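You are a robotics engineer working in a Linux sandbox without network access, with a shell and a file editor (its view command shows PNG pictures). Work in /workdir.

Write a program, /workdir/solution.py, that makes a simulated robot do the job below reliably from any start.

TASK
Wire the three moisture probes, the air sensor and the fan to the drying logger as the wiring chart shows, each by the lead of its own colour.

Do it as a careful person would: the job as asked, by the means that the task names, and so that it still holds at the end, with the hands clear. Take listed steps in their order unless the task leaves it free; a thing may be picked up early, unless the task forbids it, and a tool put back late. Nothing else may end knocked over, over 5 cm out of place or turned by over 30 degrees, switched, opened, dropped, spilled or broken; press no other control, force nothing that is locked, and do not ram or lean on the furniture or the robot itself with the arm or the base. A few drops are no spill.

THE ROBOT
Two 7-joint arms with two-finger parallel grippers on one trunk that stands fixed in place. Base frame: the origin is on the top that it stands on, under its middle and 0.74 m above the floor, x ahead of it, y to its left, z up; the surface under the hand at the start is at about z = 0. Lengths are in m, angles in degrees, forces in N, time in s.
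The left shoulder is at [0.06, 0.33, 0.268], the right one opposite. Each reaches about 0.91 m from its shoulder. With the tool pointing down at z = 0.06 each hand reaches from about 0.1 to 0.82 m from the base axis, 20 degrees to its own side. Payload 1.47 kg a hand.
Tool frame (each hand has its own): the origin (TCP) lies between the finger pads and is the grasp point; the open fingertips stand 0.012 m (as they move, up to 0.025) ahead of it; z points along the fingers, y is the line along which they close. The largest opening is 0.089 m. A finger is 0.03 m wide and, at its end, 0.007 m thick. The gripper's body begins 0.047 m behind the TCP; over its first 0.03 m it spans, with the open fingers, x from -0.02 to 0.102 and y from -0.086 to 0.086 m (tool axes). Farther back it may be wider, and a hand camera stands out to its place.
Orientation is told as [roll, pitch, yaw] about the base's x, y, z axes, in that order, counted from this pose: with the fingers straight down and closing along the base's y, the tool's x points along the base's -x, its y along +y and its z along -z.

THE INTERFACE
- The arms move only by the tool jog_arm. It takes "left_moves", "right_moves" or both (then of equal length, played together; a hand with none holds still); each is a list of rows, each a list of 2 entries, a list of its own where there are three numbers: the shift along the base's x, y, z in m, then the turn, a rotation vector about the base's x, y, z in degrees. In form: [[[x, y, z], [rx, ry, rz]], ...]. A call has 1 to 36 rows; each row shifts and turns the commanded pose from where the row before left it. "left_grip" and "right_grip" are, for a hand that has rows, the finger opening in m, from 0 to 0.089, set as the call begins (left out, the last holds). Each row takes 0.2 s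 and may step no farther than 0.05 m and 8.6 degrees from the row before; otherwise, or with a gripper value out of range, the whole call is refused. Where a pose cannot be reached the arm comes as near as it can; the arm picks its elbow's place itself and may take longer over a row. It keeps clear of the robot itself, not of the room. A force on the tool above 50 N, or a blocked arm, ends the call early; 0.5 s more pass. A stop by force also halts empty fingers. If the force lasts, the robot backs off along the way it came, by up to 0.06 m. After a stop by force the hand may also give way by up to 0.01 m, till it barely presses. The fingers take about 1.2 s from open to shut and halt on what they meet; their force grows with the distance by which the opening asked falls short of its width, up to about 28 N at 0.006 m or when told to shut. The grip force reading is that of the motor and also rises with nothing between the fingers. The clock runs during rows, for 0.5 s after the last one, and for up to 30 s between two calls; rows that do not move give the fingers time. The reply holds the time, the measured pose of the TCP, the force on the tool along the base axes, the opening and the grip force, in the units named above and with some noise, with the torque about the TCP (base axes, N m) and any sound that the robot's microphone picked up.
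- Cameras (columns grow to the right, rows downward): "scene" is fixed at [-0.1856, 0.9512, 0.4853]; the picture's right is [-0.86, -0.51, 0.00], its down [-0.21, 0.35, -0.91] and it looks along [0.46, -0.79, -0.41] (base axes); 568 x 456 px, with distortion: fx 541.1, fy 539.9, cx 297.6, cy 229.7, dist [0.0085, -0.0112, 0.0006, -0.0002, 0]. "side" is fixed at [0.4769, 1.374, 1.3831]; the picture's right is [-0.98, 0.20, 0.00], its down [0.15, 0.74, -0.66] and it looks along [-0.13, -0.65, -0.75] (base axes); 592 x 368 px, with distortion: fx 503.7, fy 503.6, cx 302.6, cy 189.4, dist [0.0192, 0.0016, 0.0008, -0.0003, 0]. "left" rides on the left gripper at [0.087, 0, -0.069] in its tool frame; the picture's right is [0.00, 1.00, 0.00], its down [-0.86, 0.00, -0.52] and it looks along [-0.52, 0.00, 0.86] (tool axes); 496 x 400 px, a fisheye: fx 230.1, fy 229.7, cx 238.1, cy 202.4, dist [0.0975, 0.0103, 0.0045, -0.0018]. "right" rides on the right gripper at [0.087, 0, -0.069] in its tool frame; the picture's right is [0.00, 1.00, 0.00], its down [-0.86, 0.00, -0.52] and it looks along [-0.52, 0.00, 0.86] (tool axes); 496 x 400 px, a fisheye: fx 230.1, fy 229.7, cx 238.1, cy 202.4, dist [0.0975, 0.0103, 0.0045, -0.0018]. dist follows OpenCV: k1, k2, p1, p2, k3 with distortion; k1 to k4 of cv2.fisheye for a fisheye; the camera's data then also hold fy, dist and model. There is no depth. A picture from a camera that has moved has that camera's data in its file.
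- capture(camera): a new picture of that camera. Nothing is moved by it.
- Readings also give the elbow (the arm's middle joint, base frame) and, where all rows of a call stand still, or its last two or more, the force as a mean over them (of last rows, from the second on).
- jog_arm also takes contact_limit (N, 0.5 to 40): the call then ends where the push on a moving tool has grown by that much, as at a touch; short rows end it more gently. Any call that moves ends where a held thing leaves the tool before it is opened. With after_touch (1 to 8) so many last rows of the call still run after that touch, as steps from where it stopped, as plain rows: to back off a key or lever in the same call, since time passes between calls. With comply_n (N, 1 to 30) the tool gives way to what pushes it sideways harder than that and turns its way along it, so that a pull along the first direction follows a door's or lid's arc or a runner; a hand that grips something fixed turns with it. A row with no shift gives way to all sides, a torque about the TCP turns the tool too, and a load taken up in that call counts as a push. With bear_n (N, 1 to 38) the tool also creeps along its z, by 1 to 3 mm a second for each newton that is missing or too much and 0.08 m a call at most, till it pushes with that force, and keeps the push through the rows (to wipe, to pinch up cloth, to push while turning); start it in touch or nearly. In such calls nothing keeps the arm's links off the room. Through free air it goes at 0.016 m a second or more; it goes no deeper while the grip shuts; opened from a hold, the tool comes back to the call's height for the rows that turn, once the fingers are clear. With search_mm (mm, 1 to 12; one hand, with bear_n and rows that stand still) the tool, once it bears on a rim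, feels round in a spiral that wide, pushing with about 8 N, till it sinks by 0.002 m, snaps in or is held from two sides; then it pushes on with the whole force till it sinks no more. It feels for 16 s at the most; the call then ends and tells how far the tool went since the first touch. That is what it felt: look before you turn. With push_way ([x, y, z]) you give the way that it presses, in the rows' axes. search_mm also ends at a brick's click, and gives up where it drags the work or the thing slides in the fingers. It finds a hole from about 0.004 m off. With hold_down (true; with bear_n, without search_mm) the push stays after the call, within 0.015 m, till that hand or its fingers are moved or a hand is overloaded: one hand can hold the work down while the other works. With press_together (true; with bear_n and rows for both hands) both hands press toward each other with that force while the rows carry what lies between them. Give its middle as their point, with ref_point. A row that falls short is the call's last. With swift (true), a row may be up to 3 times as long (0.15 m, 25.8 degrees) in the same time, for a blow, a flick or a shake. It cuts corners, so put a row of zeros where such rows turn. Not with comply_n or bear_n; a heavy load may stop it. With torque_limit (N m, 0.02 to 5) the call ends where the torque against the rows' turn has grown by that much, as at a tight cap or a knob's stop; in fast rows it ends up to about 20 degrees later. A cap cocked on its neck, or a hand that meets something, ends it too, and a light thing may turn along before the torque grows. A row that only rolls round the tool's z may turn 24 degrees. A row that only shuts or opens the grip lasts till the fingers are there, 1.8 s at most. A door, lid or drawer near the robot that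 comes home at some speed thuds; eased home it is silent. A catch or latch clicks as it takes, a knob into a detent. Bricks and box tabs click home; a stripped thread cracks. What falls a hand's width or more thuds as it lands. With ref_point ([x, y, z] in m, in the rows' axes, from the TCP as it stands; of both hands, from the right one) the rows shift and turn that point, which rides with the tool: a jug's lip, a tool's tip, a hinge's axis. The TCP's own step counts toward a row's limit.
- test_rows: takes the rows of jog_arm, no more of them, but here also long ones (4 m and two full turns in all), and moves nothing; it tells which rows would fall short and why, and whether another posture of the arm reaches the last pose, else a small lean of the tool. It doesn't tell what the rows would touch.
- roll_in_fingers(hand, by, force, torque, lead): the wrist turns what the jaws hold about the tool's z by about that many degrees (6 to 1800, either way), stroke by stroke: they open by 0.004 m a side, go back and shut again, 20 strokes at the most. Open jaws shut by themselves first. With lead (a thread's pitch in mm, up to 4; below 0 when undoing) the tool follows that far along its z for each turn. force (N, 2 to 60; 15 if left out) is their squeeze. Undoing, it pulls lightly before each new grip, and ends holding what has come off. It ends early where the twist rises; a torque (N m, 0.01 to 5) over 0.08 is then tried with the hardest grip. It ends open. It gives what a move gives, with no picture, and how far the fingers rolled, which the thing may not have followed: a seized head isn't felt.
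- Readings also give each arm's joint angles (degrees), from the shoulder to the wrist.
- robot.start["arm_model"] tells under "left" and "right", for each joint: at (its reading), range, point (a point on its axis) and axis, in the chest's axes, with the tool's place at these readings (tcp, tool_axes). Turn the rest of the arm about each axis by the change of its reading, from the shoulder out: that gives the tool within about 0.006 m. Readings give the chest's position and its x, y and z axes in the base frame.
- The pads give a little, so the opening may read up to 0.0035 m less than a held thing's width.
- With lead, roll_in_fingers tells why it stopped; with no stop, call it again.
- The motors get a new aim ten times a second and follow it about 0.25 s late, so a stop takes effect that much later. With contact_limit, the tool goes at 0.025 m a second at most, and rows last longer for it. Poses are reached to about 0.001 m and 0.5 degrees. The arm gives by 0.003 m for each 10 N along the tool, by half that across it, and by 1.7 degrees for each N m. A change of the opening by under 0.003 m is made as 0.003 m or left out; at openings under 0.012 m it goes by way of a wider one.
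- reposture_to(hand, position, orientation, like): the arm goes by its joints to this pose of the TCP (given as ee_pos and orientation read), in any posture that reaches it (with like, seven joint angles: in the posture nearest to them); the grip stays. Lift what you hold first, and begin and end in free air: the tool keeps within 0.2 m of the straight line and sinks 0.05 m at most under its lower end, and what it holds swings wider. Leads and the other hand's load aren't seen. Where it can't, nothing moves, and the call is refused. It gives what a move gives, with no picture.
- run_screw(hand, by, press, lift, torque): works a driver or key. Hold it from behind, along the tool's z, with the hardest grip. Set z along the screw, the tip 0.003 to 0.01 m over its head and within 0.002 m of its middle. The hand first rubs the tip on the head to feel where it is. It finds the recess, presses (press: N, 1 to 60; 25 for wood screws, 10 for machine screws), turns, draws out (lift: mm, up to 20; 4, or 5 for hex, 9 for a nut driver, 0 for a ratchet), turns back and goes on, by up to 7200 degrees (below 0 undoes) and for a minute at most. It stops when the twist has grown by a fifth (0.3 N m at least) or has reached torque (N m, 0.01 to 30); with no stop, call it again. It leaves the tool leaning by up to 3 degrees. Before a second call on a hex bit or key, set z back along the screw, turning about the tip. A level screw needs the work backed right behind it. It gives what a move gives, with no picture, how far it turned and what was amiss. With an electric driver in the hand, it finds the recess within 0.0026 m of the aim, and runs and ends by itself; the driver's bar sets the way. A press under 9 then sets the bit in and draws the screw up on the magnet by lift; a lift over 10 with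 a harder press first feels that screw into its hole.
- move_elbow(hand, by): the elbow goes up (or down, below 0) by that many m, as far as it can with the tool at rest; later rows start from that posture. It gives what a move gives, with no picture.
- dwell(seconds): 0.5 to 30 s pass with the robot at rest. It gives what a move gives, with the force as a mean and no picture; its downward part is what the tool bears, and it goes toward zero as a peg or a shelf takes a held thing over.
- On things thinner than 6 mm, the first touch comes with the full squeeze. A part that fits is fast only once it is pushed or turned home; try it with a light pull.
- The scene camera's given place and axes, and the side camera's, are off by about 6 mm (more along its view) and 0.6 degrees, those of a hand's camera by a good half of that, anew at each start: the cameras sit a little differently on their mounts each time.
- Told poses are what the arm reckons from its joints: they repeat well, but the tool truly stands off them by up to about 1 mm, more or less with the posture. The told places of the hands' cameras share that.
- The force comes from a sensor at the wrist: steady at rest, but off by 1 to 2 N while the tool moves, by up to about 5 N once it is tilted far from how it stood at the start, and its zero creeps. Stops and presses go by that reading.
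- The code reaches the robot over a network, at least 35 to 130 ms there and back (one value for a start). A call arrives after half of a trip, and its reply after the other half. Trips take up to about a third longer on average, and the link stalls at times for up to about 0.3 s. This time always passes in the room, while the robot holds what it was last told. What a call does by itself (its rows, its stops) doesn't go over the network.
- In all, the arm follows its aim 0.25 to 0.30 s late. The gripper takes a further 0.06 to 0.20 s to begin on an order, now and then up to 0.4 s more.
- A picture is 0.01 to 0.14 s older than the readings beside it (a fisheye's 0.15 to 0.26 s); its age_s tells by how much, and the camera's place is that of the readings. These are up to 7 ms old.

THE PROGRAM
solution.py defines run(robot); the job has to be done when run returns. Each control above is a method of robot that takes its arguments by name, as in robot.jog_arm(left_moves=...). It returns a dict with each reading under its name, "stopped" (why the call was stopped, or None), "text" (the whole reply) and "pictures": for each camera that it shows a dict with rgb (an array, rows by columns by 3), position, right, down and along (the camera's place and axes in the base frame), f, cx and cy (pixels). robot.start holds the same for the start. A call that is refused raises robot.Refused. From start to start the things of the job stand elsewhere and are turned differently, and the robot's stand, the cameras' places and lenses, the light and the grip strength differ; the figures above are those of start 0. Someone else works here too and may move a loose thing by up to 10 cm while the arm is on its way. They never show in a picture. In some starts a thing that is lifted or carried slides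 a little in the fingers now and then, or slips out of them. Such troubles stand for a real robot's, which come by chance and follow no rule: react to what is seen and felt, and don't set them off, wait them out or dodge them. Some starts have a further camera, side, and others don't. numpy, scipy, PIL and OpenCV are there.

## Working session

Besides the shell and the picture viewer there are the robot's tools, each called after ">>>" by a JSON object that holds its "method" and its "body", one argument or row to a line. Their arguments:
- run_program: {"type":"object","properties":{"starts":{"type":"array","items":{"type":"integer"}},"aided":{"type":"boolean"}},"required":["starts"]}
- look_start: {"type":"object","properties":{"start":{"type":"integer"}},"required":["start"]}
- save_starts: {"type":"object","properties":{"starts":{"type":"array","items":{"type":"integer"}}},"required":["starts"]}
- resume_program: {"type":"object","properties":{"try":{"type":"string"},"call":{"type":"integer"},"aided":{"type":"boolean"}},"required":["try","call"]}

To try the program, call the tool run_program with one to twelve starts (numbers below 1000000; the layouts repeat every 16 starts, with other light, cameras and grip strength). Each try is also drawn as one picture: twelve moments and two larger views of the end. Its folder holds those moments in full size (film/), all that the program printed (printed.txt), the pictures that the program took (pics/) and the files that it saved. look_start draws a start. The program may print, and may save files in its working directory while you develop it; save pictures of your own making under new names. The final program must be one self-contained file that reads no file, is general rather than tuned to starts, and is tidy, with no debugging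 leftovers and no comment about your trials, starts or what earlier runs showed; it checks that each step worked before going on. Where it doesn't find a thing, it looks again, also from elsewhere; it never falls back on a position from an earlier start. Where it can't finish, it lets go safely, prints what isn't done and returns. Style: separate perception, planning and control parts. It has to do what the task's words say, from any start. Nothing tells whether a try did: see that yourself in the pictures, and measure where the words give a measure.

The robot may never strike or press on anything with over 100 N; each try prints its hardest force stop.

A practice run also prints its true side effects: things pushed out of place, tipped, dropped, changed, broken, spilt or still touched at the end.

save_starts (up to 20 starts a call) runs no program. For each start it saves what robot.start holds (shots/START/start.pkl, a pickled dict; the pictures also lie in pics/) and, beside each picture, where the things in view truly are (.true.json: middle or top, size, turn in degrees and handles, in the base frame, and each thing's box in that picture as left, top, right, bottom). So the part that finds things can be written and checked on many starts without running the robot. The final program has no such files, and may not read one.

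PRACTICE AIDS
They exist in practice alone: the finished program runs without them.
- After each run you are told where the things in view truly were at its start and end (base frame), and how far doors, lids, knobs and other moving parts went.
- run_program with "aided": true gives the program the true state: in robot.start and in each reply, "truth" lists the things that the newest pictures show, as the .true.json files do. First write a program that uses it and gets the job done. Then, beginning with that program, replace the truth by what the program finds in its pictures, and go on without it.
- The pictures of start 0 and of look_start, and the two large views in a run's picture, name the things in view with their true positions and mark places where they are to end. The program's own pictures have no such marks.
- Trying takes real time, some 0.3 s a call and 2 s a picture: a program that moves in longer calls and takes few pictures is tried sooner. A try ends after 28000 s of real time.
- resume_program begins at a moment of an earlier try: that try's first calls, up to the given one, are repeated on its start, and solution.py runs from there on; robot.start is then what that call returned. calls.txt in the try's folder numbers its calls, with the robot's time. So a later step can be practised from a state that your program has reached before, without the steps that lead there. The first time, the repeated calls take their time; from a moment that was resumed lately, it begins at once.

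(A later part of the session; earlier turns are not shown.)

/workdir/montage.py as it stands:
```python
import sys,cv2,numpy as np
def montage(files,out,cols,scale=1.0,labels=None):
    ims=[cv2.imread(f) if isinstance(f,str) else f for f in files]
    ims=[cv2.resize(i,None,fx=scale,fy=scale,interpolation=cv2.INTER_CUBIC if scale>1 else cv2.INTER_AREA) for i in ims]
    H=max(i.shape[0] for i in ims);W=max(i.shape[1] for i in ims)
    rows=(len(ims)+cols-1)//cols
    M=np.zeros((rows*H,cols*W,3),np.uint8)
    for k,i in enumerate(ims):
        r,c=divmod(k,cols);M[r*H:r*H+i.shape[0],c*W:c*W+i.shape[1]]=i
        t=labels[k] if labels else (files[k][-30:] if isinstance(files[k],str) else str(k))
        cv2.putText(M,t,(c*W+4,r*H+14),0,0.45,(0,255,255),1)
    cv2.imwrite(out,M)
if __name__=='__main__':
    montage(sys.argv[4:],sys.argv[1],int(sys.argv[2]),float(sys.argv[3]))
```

View /workdir/tmp/a.png

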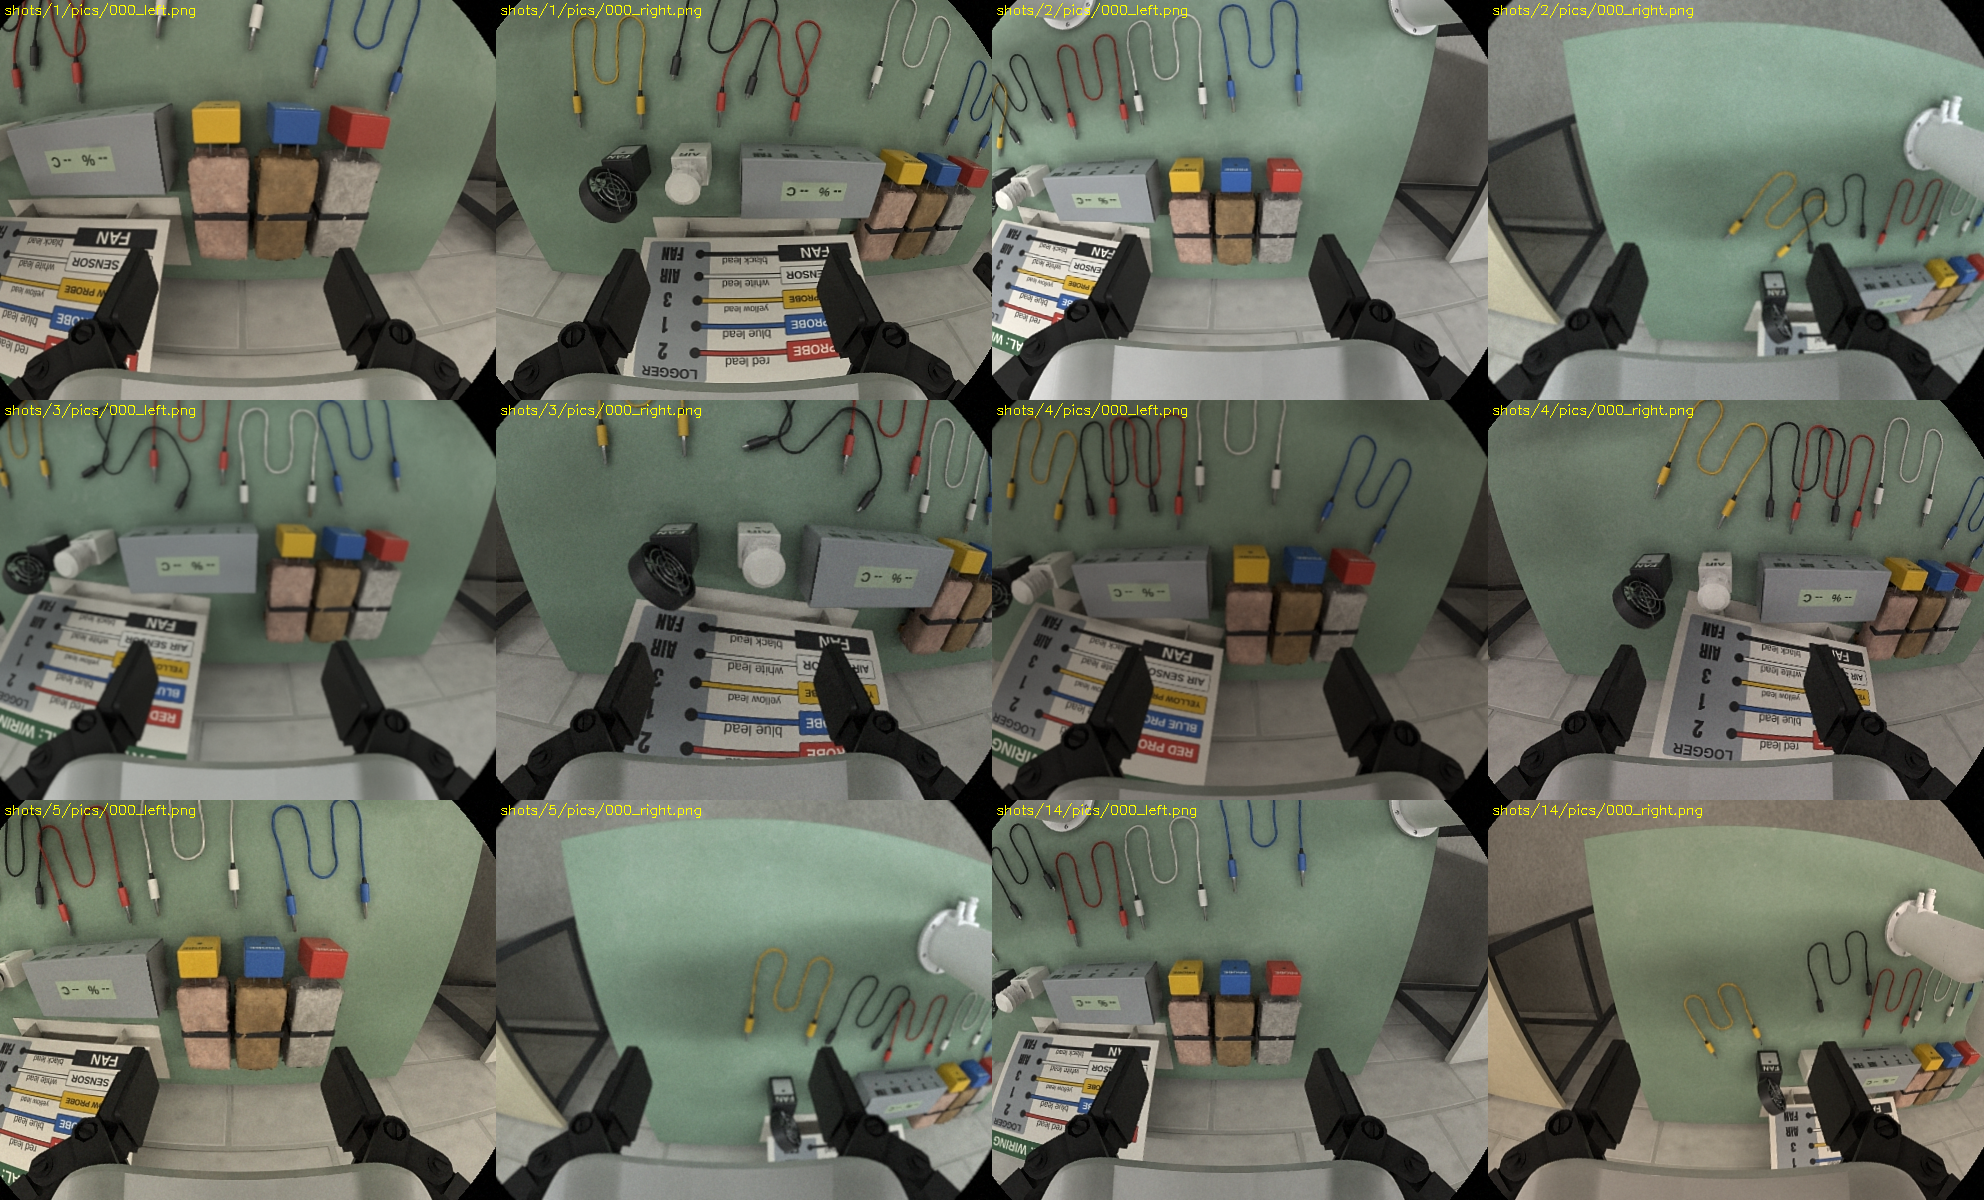

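View /workdir/tmp/b.png

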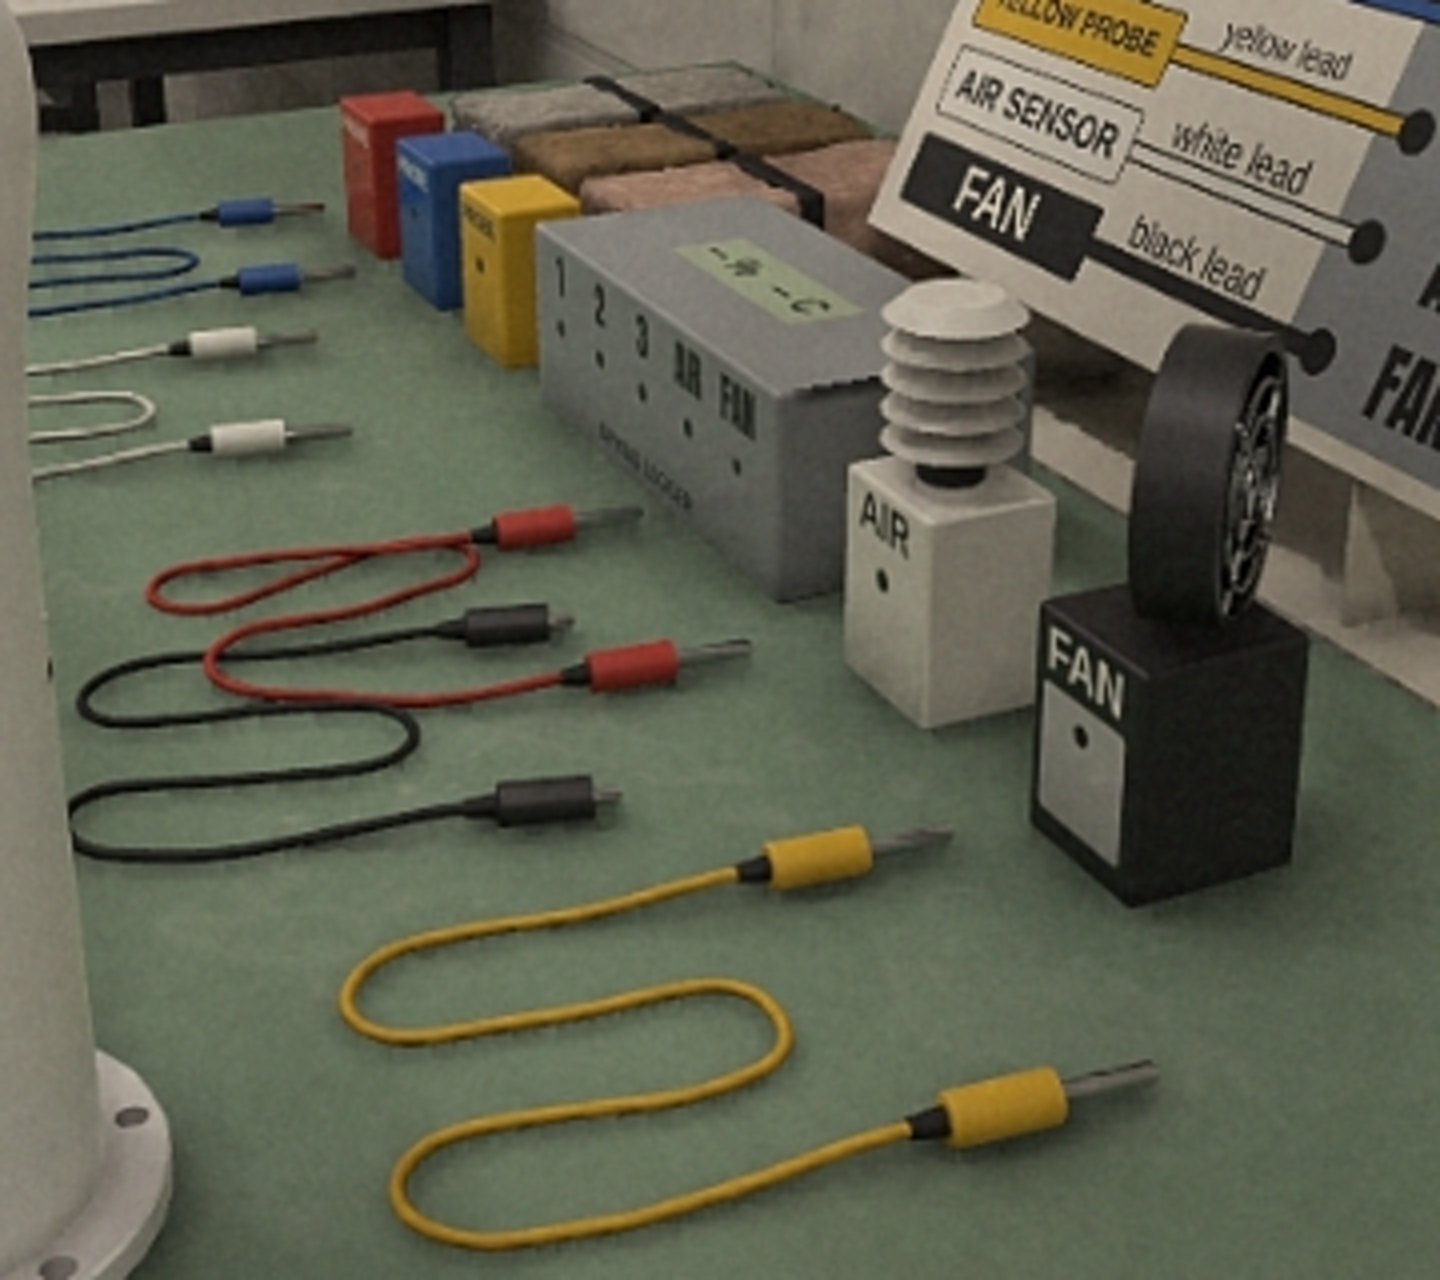

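```bash
cd /workdir; cat > cam.py <<'E'
import numpy as np, cv2, json, pickle
class Cam:
    def __init__(s,d):
        s.p=np.array(d['position'],float); R=np.array([d['right'],d['down'],d['along']],float).T
        u,_,vt=np.linalg.svd(R); s.R=u@vt
        s.fx=d['f'];s.fy=d.get('fy',d['f']);s.cx=d['cx'];s.cy=d['cy'];s.k=np.array(d.get('dist',[0]*5),float);s.fish=d.get('model')=='fisheye'
        s.K=np.array([[s.fx,0,s.cx],[0,s.fy,s.cy],[0,0,1]])
        s.rgb=d.get('rgb')
    def project(s,P):
        P=np.asarray(P,float);c=(P-s.p)@s.R
        x,y,z=c[...,0],c[...,1],c[...,2]
        if s.fish:
            r=np.hypot(x,y)+1e-12;t=np.arctan2(r,z);t2=t*t
            g=t*(1+t2*(s.k[0]+t2*(s.k[1]+t2*(s.k[2]+t2*s.k[3]))))/r
            return np.stack([s.fx*g*x+s.cx,s.fy*g*y+s.cy],-1)
        x=x/z;y=y/z;r2=x*x+y*y;k=s.k
        g=1+k[0]*r2+k[1]*r2*r2+k[4]*r2**3
        return np.stack([s.fx*(x*g+2*k[2]*x*y+k[3]*(r2+2*x*x))+s.cx,s.fy*(y*g+k[2]*(r2+2*y*y)+2*k[3]*x*y)+s.cy],-1)
    def ray(s,uv):
        uv=np.asarray(uv,float);sh=uv.shape[:-1];u=uv.reshape(-1,1,2)
        n=(cv2.fisheye.undistortPoints(u,s.K,s.k) if s.fish else cv2.undistortPoints(u,s.K,s.k)).reshape(-1,2)
        d=np.c_[n,np.ones(len(n))]@s.R.T;d/=np.linalg.norm(d,axis=1,keepdims=True)
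        return d.reshape(*sh,3)
    def hit(s,uv,z):
        d=s.ray(uv);return s.p+d*((z-s.p[2])/d[...,2])[...,None]
def load(path):
    d=json.load(open(path[:-4]+'.json'));d['rgb']=cv2.imread(path)[...,::-1].copy();return Cam(d)
def tri(obs):
    A=np.zeros((3,3));b=np.zeros(3)
    for c,uv in obs:
        d=c.ray(uv);M=np.eye(3)-np.outer(d,d);A+=M;b+=M@c.p
    return np.linalg.solve(A,b)
def ortho(c,x0,x1,y0,y1,z,res=0.001):
    X,Y=np.meshgrid(np.arange(x1,x0,-res),np.arange(y1,y0,-res),indexing='ij')
    uv=c.project(np.stack([X,Y,np.full_like(X,z)],-1)).astype(np.float32)
    return cv2.remap(c.rgb,uv[...,0],uv[...,1],cv2.INTER_CUBIC)
E
python3 - <<'E'
from cam import *
c=load('shots/1/pics/000_scene.png')
f=lambda u,v:(120+u/4,130+v/4)
for n,p in dict(log_br=(780,602),log_bl=(540,412),air_br=(928,727),air_bl=(847,665),fan_br=(1135,905),fan_bl=(1032,818),fan_back=(1290,860),yel=(510,367),blu=(440,310),red=(385,257)).items(): print(n,c.hit(f(*p),0).round(3))
def onx(p,x):
    d=c.ray(f(*p));return (c.p+d*(x-c.p[0])/d[0]).round(4)
x=c.hit(f(780,602),0)[0]
for p in [(561,329),(600,359),(643,393),(688,428),(737,466),(778,392),(538,228),(882,580),(1081,738),(480,266)]: print(onx(p,x))
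E
```

```text
log_br [ 0.405 -0.111  0.   ]
log_bl [0.396 0.117 0.   ]
air_br [ 0.407 -0.221  0.   ]
air_bl [ 0.404 -0.168  0.   ]
fan_br [ 0.408 -0.345  0.   ]
fan_bl [ 0.407 -0.288  0.   ]
fan_back [ 0.466 -0.343  0.   ]
yel [0.404 0.179 0.   ]
blu [0.402 0.276 0.   ]
red [0.405 0.375 0.   ]
[0.4051 0.1125 0.0401]
[0.4051 0.0663 0.0407]
[0.4051 0.0191 0.0408]
[ 0.4051 -0.0266  0.0412]
[ 0.4051 -0.0726  0.0417]
[ 0.4051 -0.1075  0.0842]
[0.4051 0.1385 0.0807]
[ 0.4051 -0.1896  0.0423]
[ 0.4051 -0.3151  0.0424]
[0.4051 0.2201 0.0392]
```

```bash
cd /workdir; cat > exlib.py <<'E'
import numpy as np, cv2, time
from scipy.spatial.transform import Rotation as Rot
R0=np.diag([-1.,1,-1])
def rpy(r,p,y): return Rot.from_euler('xyz',[r,p,y],degrees=True).as_matrix()@R0
class Arm:
    def __init__(s,robot,h):
        s.r=robot;s.h=h;s.p=np.array(robot.start[h+'_ee_pos']);s.R=rpy(*robot.start[h+'_orientation']);s.last=robot.start
    def go(s,p,R=None,step=0.04,extra=0,grip=None,**kw):
        p=np.array(p,float);R=s.R if R is None else R
        w=Rot.from_matrix(R@s.R.T).as_rotvec(degrees=True);d=p-s.p
        n=int(max(1,np.ceil(np.linalg.norm(d)/step),np.ceil(np.linalg.norm(w)/8)))
        rows=[[list(d/n),list(w/n)]]*n+[[[0,0,0],[0,0,0]]]*extra
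        a={s.h+'_moves':rows,**kw}
        if grip is not None:a[s.h+'_grip']=grip
        r=s.r.jog_arm(**a);s.last=r
        s.p=p;s.R=R
        if r['stopped']:
            s.p=np.array(r[s.h+'_ee_pos']);s.R=rpy(*r[s.h+'_orientation'])
        print(s.h,'t',r['time'],'want',p.round(4),'got',r[s.h+'_ee_pos'],r[s.h+'_orientation'],'F',r[s.h+'_force'],'T',r[s.h+'_torque'],'w',r[s.h+'_width'],r[s.h+'_finger_force'],r['stopped'],list(r.get('pictures',{})))
        return r
    def snap(s):
        r=s.r.capture(camera=s.h);return r
E
cat exlib.py - > solution.py <<'E'
def run(robot):
    L=Arm(robot,'left');R=Arm(robot,'right')
    r=R.go([0.30,-0.33,0.25]);print(r['text']);print(r.keys())
    r=R.snap();print(r['text']);print(r.keys())
    L.go([0.30,0.3,0.25])
    L.go([0.30,0.3,0.14],rpy(0,-20,0),extra=2);L.snap()
    L.go([0.34,0.3,0.07],rpy(0,-20,0),extra=2);L.snap()
    L.go([0.34,0.03,0.07],rpy(0,-20,0),extra=2);L.snap()
    L.go([0.34,0.03,0.05],rpy(0,0,0),extra=2);L.snap()
    L.go([0.30,0.03,0.14],rpy(0,-20,0),extra=2);L.snap()
    L.go([0.30,0.3,0.25],rpy(0,0,0))
    R.go([0.30,-0.25,0.14],rpy(0,-20,0),extra=2);R.snap()
    R.go([0.34,-0.25,0.07],rpy(0,-20,0),extra=2);R.snap()
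    R.go([0.32,-0.29,0.08],rpy(0,0,-6),extra=2);R.snap()
    R.go([0.322,-0.2905,0.04],rpy(0,0,-6),extra=2,grip=0.03);R.snap()
    R.go([0.322,-0.2905,0.02],rpy(0,0,-6),extra=2,grip=0.016,contact_limit=4);R.snap()
    r=R.go([0.322,-0.2905,0.005],rpy(0,0,-6),extra=2,contact_limit=4);print(r['text']);R.snap()
    R.go(R.p+[0,0,0.002],extra=2)
    r=R.go(R.p,grip=0.0,extra=2);print(r['text']);R.snap()
    R.go([0.322,-0.2905,0.06],rpy(0,0,0),extra=2);R.snap()
    R.go([0.335,-0.19,0.048],rpy(0,0,0),extra=2);R.snap()
    robot.capture(camera='scene')
E
```

```text
(no output)
```

>>> {"method": "run_program", "body": {
  "starts": [1]
}}

```text
start 1: the program ran to its end; ended at 34 s after 34 calls; force stops 0; side effects: dt yellow lead a is still touched; picture: runs/002_start1/film.png
truly, at the start (base frame, m): blue lead middle [0.256, 0.405, 0.003]; blue plug middle [0.365, 0.45, 0.007], turned -100.0 degrees; blue plug middle [0.344, 0.326, 0.007], turned -100.0 degrees; white lead middle [0.187, 0.192, 0.003]; white plug middle [0.296, 0.237, 0.007], turned -100.0 degrees; white plug middle [0.275, 0.113, 0.007], turned -100.0 degrees; red lead middle [0.252, -0.052, 0.004]; red plug middle [0.35, -0.028, 0.007], turned -96.0 degrees; red plug middle [0.337, -0.154, 0.007], turned -96.0 degrees; black lead middle [0.197, -0.14, 0.003]; black plug middle [0.3, -0.103, 0.007], turned -105.0 degrees; black plug middle [0.267, -0.225, 0.007], turned -105.0 degrees; yellow lead middle [0.231, -0.345, 0.003]; yellow plug middle [0.337, -0.292, 0.007], turned -96.0 degrees; yellow plug middle [0.324, -0.418, 0.007], turned -96.0 degrees; wiring chart middle [0.647, -0.097, 0.169], turned -89.0 degrees
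truly, at the end (base frame, m): blue lead middle [0.256, 0.405, 0.003]; blue plug middle [0.365, 0.45, 0.007], turned -100.0 degrees; blue plug middle [0.344, 0.326, 0.007], turned -100.0 degrees; white lead middle [0.187, 0.192, 0.003]; white plug middle [0.296, 0.237, 0.007], turned -100.0 degrees; white plug middle [0.275, 0.113, 0.007], turned -100.0 degrees; red lead middle [0.252, -0.052, 0.004]; red plug middle [0.35, -0.028, 0.007], turned -96.0 degrees; red plug middle [0.337, -0.154, 0.007], turned -96.0 degrees; black lead middle [0.197, -0.14, 0.003]; black plug middle [0.3, -0.103, 0.007], turned -105.0 degrees; black plug middle [0.267, -0.225, 0.007], turned -105.0 degrees; yellow lead middle [0.238, -0.299, 0.006]; yellow plug middle [0.35, -0.189, 0.028], turned -90.0 degrees; yellow plug middle [0.324, -0.418, 0.007], turned -103.0 degrees; wiring chart middle [0.647, -0.097, 0.169], turned -89.0 degrees
w 1 (right hand): the force on the tool changed by as much as was asked; the commanded pose now lies on the row's line, as far along as the tool got []
time: 26.8
left_ee_pos: [0.2993, 0.3002, 0.2493]
left_orientation: [0.0, -0.1, 0.1]
left_force: [0.2, -0.1, 0.0]
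left_torque: [0.01, 0.01, 0.0]
left_width: 0.089
left_finger_force: 0.0
left_joint angles: [64.3, -66.6, -37.6, 149.5, -34.1, 91.4, -133.6]
left_elbow: [-0.0209, 0.5711, 0.4232]
right_ee_pos: [0.3221, -0.2899, 0.0253]
right_orientation: [0.1, 0.2, -6.3]
right_force: [-0.6, -0.3, 0.9]
right_torque: [0.04, -0.09, 0.0]
right_width: 0.0157
right_finger_force: 0.1
right_joint angles: [49.2, -14.5, -48.7, 169.1, -28.1, 23.2, -146.1]
right_elbow: [0.0641, -0.3859, 0.5601]
right joints allow a turn about the tool's z of: [350.0, -60.0]
chest position: [0.0001, 0.0002, 0.2681]
chest axes: [[1.0, 0.0, 0.0], [0.0, 1.0, 0.0], [0.0, 0.0, 1.0]]
stopped in row 1 (right hand): the force on the tool changed by as much as was asked; the commanded pose now lies on the row's line, as far along as the tool got
right t 28.2 want [ 0.3221 -0.2899  0.0273] got [0.3222, -0.29, 0.0272] [0.2, 0.2, -6.3] F [-0.1, -0.2, -0.1] T [0.03, -0.02, 0.0] w 0.0157 0.1 None []
right t 30.0 want [ 0.3221 -0.2899  0.0273] got [0.3222, -0.29, 0.0271] [0.2, 0.2, -6.3] F [0.0, -0.3, -0.3] T [0.03, 0.01, 0.0] w 0.0144 27.5 None []
time: 30.0
left_ee_pos: [0.2992, 0.3002, 0.2493]
left_orientation: [0.0, -0.1, 0.1]
left_force: [-0.3, -0.1, -0.1]
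left_mean force: [-0.06, -0.05, -0.04]
left_torque: [0.02, -0.07, 0.0]
left_width: 0.089
left_finger_force: 0.2
left_joint angles: [64.3, -66.6, -37.6, 149.5, -34.1, 91.4, -133.6]
left_elbow: [-0.0209, 0.5711, 0.4232]
right_ee_pos: [0.3222, -0.29, 0.0271]
right_orientation: [0.2, 0.2, -6.3]
right_force: [0.0, -0.3, -0.3]
right_mean force: [-0.05, -0.23, -0.08]
right_torque: [0.03, 0.01, 0.0]
right_width: 0.0144
right_finger_force: 27.5
right_joint angles: [48.9, -15.2, -48.4, 169.1, -28.4, 23.9, -145.9]
right_elbow: [0.0611, -0.3879, 0.5599]
right joints allow a turn about the tool's z of: [350.0, -60.0]
chest position: [0.0001, 0.0002, 0.2681]
chest axes: [[1.0, 0.0, 0.0], [0.0, 1.0, 0.0], [0.0, 0.0, 1.0]]
right t 31.5 want [ 0.322  -0.2905  0.06  ] got [0.3219, -0.2904, 0.0599] [0.1, 0.0, 0.2] F [-0.1, 0.1, -0.4] T [-0.02, -0.03, 0.0] w 0.0144 27.9 None []
right t 33.3 want [ 0.335 -0.19   0.048] got [0.3345, -0.19, 0.0478] [0.1, 0.0, 0.2] F [0.0, 0.1, 0.0] T [-0.02, 0.0, 0.0] w 0.0144 27.9 None []
```

```bash
cd /workdir; ls runs/002_start1 runs/002_start1/pics; head -70 runs/002_start1/printed.txt | cut -c1-260; grep -n "^right t\|^left t" runs/002_start1/printed.txt | tail -9 | cut -c1-260; head -12 runs/002_start1/calls.txt
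```

```text
runs/002_start1:
calls.txt
film
film.png
pics
printed.txt
solution.py

runs/002_start1/pics:
000_left.json
000_left.png
000_right.json
000_right.png
000_scene.json
000_scene.png
000_side.json
000_side.png
002_right.json
002_right.png
006_left.json
006_left.png
008_left.json
008_left.png
010_left.json
010_left.png
013_left.json
013_left.png
015_left.json
015_left.png
019_right.json
019_right.png
021_right.json
021_right.png
023_right.json
023_right.png
026_right.json
026_right.png
028_right.json
028_right.png
030_right.json
030_right.png
034_right.json
034_right.png
036_right.json
036_right.png
038_right.json
038_right.png
039_scene.json
039_scene.png
right t 2.0 want [ 0.3  -0.33  0.25] got [0.2992, -0.3302, 0.2505] [0.0, 0.0, 0.0] F [-0.1, 0.1, -0.2] T [-0.02, -0.02, 0.0] w 0.089 0.0 None []
time: 2.0
left_ee_pos: [0.4473, 0.2181, 0.28]
left_orientation: [0.1, 0.1, 0.0]
left_force: [0.0, 0.1, 0.0]
left_torque: [-0.01, 0.0, 0.0]
left_width: 0.089
left_finger_force: 0.0
left_joint angles: [75.4, -24.3, -50.6, 122.5, -19.3, 74.5, -147.2]
left_elbow: [0.0768, 0.4271, 0.5489]
right_ee_pos: [0.2992, -0.3302, 0.2505]
right_orientation: [0.0, 0.0, 0.0]
right_force: [-0.1, 0.1, -0.2]
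right_torque: [-0.02, -0.02, 0.0]
right_width: 0.089
right_finger_force: 0.0
right_joint angles: [43.1, -58.9, -30.3, 150.7, -25.6, 84.9, -151.2]
right_elbow: [-0.0881, -0.505, 0.4581]
right joints allow a turn about the tool's z of: [360.0, -80.0]
chest position: [0.0001, 0.0002, 0.2681]
chest axes: [[1.0, -0.0001, 0.0], [0.0001, 1.0, 0.0], [0.0, 0.0, 1.0]]
dict_keys(['stopped', 'text', 'time', 'left_ee_pos', 'left_orientation', 'left_force', 'left_torque', 'left_width', 'left_finger_force', 'left_joint angles', 'left_elbow', 'right_ee_pos', 'right_orientation', 'right_force', 'right_torque', 'right_width', 'righ
taken
dict_keys(['stopped', 'text', 'taken', 'pictures'])
left t 3.8 want [0.3  0.3  0.25] got [0.3, 0.2999, 0.2498] [0.1, -0.2, 0.0] F [0.1, 0.1, 0.3] T [0.01, 0.0, 0.0] w 0.089 0.0 None []
left t 5.5 want [0.3  0.3  0.14] got [0.2998, 0.3003, 0.1399] [0.1, -19.8, -0.1] F [0.2, 0.0, 0.0] T [0.0, 0.01, 0.01] w 0.089 0.0 None []
left t 7.4 want [0.34 0.3  0.07] got [0.3396, 0.2997, 0.07] [0.0, -19.8, -0.2] F [0.0, -0.1, 0.1] T [0.02, 0.01, 0.01] w 0.089 0.1 None []
left t 10.2 want [0.34 0.03 0.07] got [0.34, 0.0292, 0.0695] [0.1, -19.9, -0.2] F [0.0, 0.1, 0.3] T [0.0, 0.0, 0.0] w 0.089 0.0 None []
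left t 12.1 want [0.34 0.03 0.05] got [0.3399, 0.0297, 0.05] [0.2, -0.1, -0.2] F [-0.1, -0.2, 0.4] T [0.03, -0.03, 0.0] w 0.089 0.1 None []
left t 13.9 want [0.3  0.03 0.14] got [0.2998, 0.0298, 0.14] [0.1, -20.1, -0.1] F [0.0, -0.3, 0.2] T [0.04, 0.01, 0.01] w 0.089 0.1 None []
left t 16.4 want [0.3  0.3  0.25] got [0.2991, 0.3005, 0.2491] [-0.2, -0.2, 0.1] F [0.4, 0.2, 0.2] T [-0.02, 0.04, -0.01] w 0.089 0.0 None []
right t 18.3 want [ 0.3  -0.25  0.14] got [0.3003, -0.2508, 0.1403] [-0.2, -19.9, -0.2] F [0.0, -0.2, -0.2] T [0.02, -0.01, 0.01] w 0.089 0.0 None []
right t 20.1 want [ 0.34 -0.25  0.07] got [0.3399, -0.2497, 0.0703] [-0.2, -19.9, -0.2] F [0.2, -0.2, 0.2] T [0.01, 0.04, 0.0] w 0.089 0.0 None []
right t 21.9 want [ 0.32 -0.29  0.08] got [0.3202, -0.2897, 0.0803] [0.1, -0.2, -5.9] F [0.2, -0.3, 0.0] T [0.04, 0.04, 0.0] w 0.089 0.1 None []
right t 23.6 want [ 0.322  -0.2905  0.04  ] got [0.3218, -0.2904, 0.0398] [0.2, 0.2, -6.3] F [0.0, 0.1, 0.1] T [-0.02, -0.01, 0.0] w 0.0294 0.0 None []
right t 25.4 want [ 0.322  -0.2905  0.02  ] got [0.3221, -0.2899, 0.0252] [0.1, 0.1, -6.3] F [-0.5, 0.2, 1.0] T [-0.04, -0.08, 0.0] w 0.0157 0.1 stopped in row 2 (right hand): the force on the tool changed by as much as was asked; the commanded pose now lies o
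right t 26.8 want [ 0.322  -0.2905  0.005 ] got [0.3221, -0.2899, 0.0253] [0.1, 0.2, -6.3] F [-0.6, -0.3, 0.9] T [0.04, -0.09, 0.0] w 0.0157 0.1 stopped in row 1 (right hand): the force on the tool changed by as much as was asked; the commanded pose now lies o
time: 26.8
left_ee_pos: [0.2993, 0.3002, 0.2493]
left_orientation: [0.0, -0.1, 0.1]
left_force: [0.2, -0.1, 0.0]
left_torque: [0.01, 0.01, 0.0]
left_width: 0.089
left_finger_force: 0.0
left_joint angles: [64.3, -66.6, -37.6, 149.5, -34.1, 91.4, -133.6]
left_elbow: [-0.0209, 0.5711, 0.4232]
right_ee_pos: [0.3221, -0.2899, 0.0253]
right_orientation: [0.1, 0.2, -6.3]
right_force: [-0.6, -0.3, 0.9]
right_torque: [0.04, -0.09, 0.0]
right_width: 0.0157
right_finger_force: 0.1
right_joint angles: [49.2, -14.5, -48.7, 169.1, -28.1, 23.2, -146.1]
right_elbow: [0.0641, -0.3859, 0.5601]
right joints allow a turn about the tool's z of: [350.0, -60.0]
chest position: [0.0001, 0.0002, 0.2681]
chest axes: [[1.0, 0.0, 0.0], [0.0, 1.0, 0.0], [0.0, 0.0, 1.0]]
stopped in row 1 (right hand): the force on the tool changed by as much as was asked; the commanded pose now lies on the row's line, as far along as the tool got
right t 28.2 want [ 0.3221 -0.2899  0.0273] got [0.3222, -0.29, 0.0272] [0.2, 0.2, -6.3] F [-0.1, -0.2, -0.1] T [0.03, -0.02, 0.0] w 0.0157 0.1 None []
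right t 30.0 want [ 0.3221 -0.2899  0.0273] got [0.3222, -0.29, 0.0271] [0.2, 0.2, -6.3] F [0.0, -0.3, -0.3] T [0.03, 0.01, 0.0] w 0.0144 27.5 None []
time: 30.0
left_ee_pos: [0.2992, 0.3002, 0.2493]
left_orientation: [0.0, -0.1, 0.1]
left_force: [-0.3, -0.1, -0.1]
left_mean force: [-0.06, -0.05, -0.04]
left_torque: [0.02, -0.07, 0.0]
left_width: 0.089
left_finger_force: 0.2
left_joint angles: [64.3, -66.6, -37.6, 149.5, -34.1, 91.4, -133.6]
left_elbow: [-0.0209, 0.5711, 0.4232]
33:right t 20.1 want [ 0.34 -0.25  0.07] got [0.3399, -0.2497, 0.0703] [-0.2, -19.9, -0.2] F [0.2, -0.2, 0.2] T [0.01, 0.04, 0.0] w 0.089 0.0 None []
34:right t 21.9 want [ 0.32 -0.29  0.08] got [0.3202, -0.2897, 0.0803] [0.1, -0.2, -5.9] F [0.2, -0.3, 0.0] T [0.04, 0.04, 0.0] w 0.089 0.1 None []
35:right t 23.6 want [ 0.322  -0.2905  0.04  ] got [0.3218, -0.2904, 0.0398] [0.2, 0.2, -6.3] F [0.0, 0.1, 0.1] T [-0.02, -0.01, 0.0] w 0.0294 0.0 None []
36:right t 25.4 want [ 0.322  -0.2905  0.02  ] got [0.3221, -0.2899, 0.0252] [0.1, 0.1, -6.3] F [-0.5, 0.2, 1.0] T [-0.04, -0.08, 0.0] w 0.0157 0.1 stopped in row 2 (right hand): the force on the tool changed by as much as was asked; the commanded pose now lie
37:right t 26.8 want [ 0.322  -0.2905  0.005 ] got [0.3221, -0.2899, 0.0253] [0.1, 0.2, -6.3] F [-0.6, -0.3, 0.9] T [0.04, -0.09, 0.0] w 0.0157 0.1 stopped in row 1 (right hand): the force on the tool changed by as much as was asked; the commanded pose now lie
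59:right t 28.2 want [ 0.3221 -0.2899  0.0273] got [0.3222, -0.29, 0.0272] [0.2, 0.2, -6.3] F [-0.1, -0.2, -0.1] T [0.03, -0.02, 0.0] w 0.0157 0.1 None []
60:right t 30.0 want [ 0.3221 -0.2899  0.0273] got [0.3222, -0.29, 0.0271] [0.2, 0.2, -6.3] F [0.0, -0.3, -0.3] T [0.03, 0.01, 0.0] w 0.0144 27.5 None []
83:right t 31.5 want [ 0.322  -0.2905  0.06  ] got [0.3219, -0.2904, 0.0599] [0.1, 0.0, 0.2] F [-0.1, 0.1, -0.4] T [-0.02, -0.03, 0.0] w 0.0144 27.9 None []
84:right t 33.3 want [ 0.335 -0.19   0.048] got [0.3345, -0.19, 0.0478] [0.1, 0.0, 0.2] F [0.0, 0.1, 0.0] T [-0.02, 0.0, 0.0] w 0.0144 27.9 None []
1 2.0 s jog_arm
2 2.1 s capture
3 3.8 s jog_arm
4 5.5 s jog_arm
5 5.7 s capture
6 7.4 s jog_arm
7 7.5 s capture
8 10.2 s jog_arm
9 10.4 s capture
10 12.1 s jog_arm
11 12.2 s capture
12 13.9 s jog_arm
```

```bash
cd /workdir/runs/002_start1/pics; python3 /workdir/montage.py /workdir/tmp/a.png 3 1.3 006_left.png 008_left.png 010_left.png 013_left.png 015_left.png 019_right.png;  python3 /workdir/montage.py /workdir/tmp/b.png 3 1.3 021_right.png 023_right.png 026_right.png 034_right.png 038_right.png 039_scene.png
```

```text
(no output)
```

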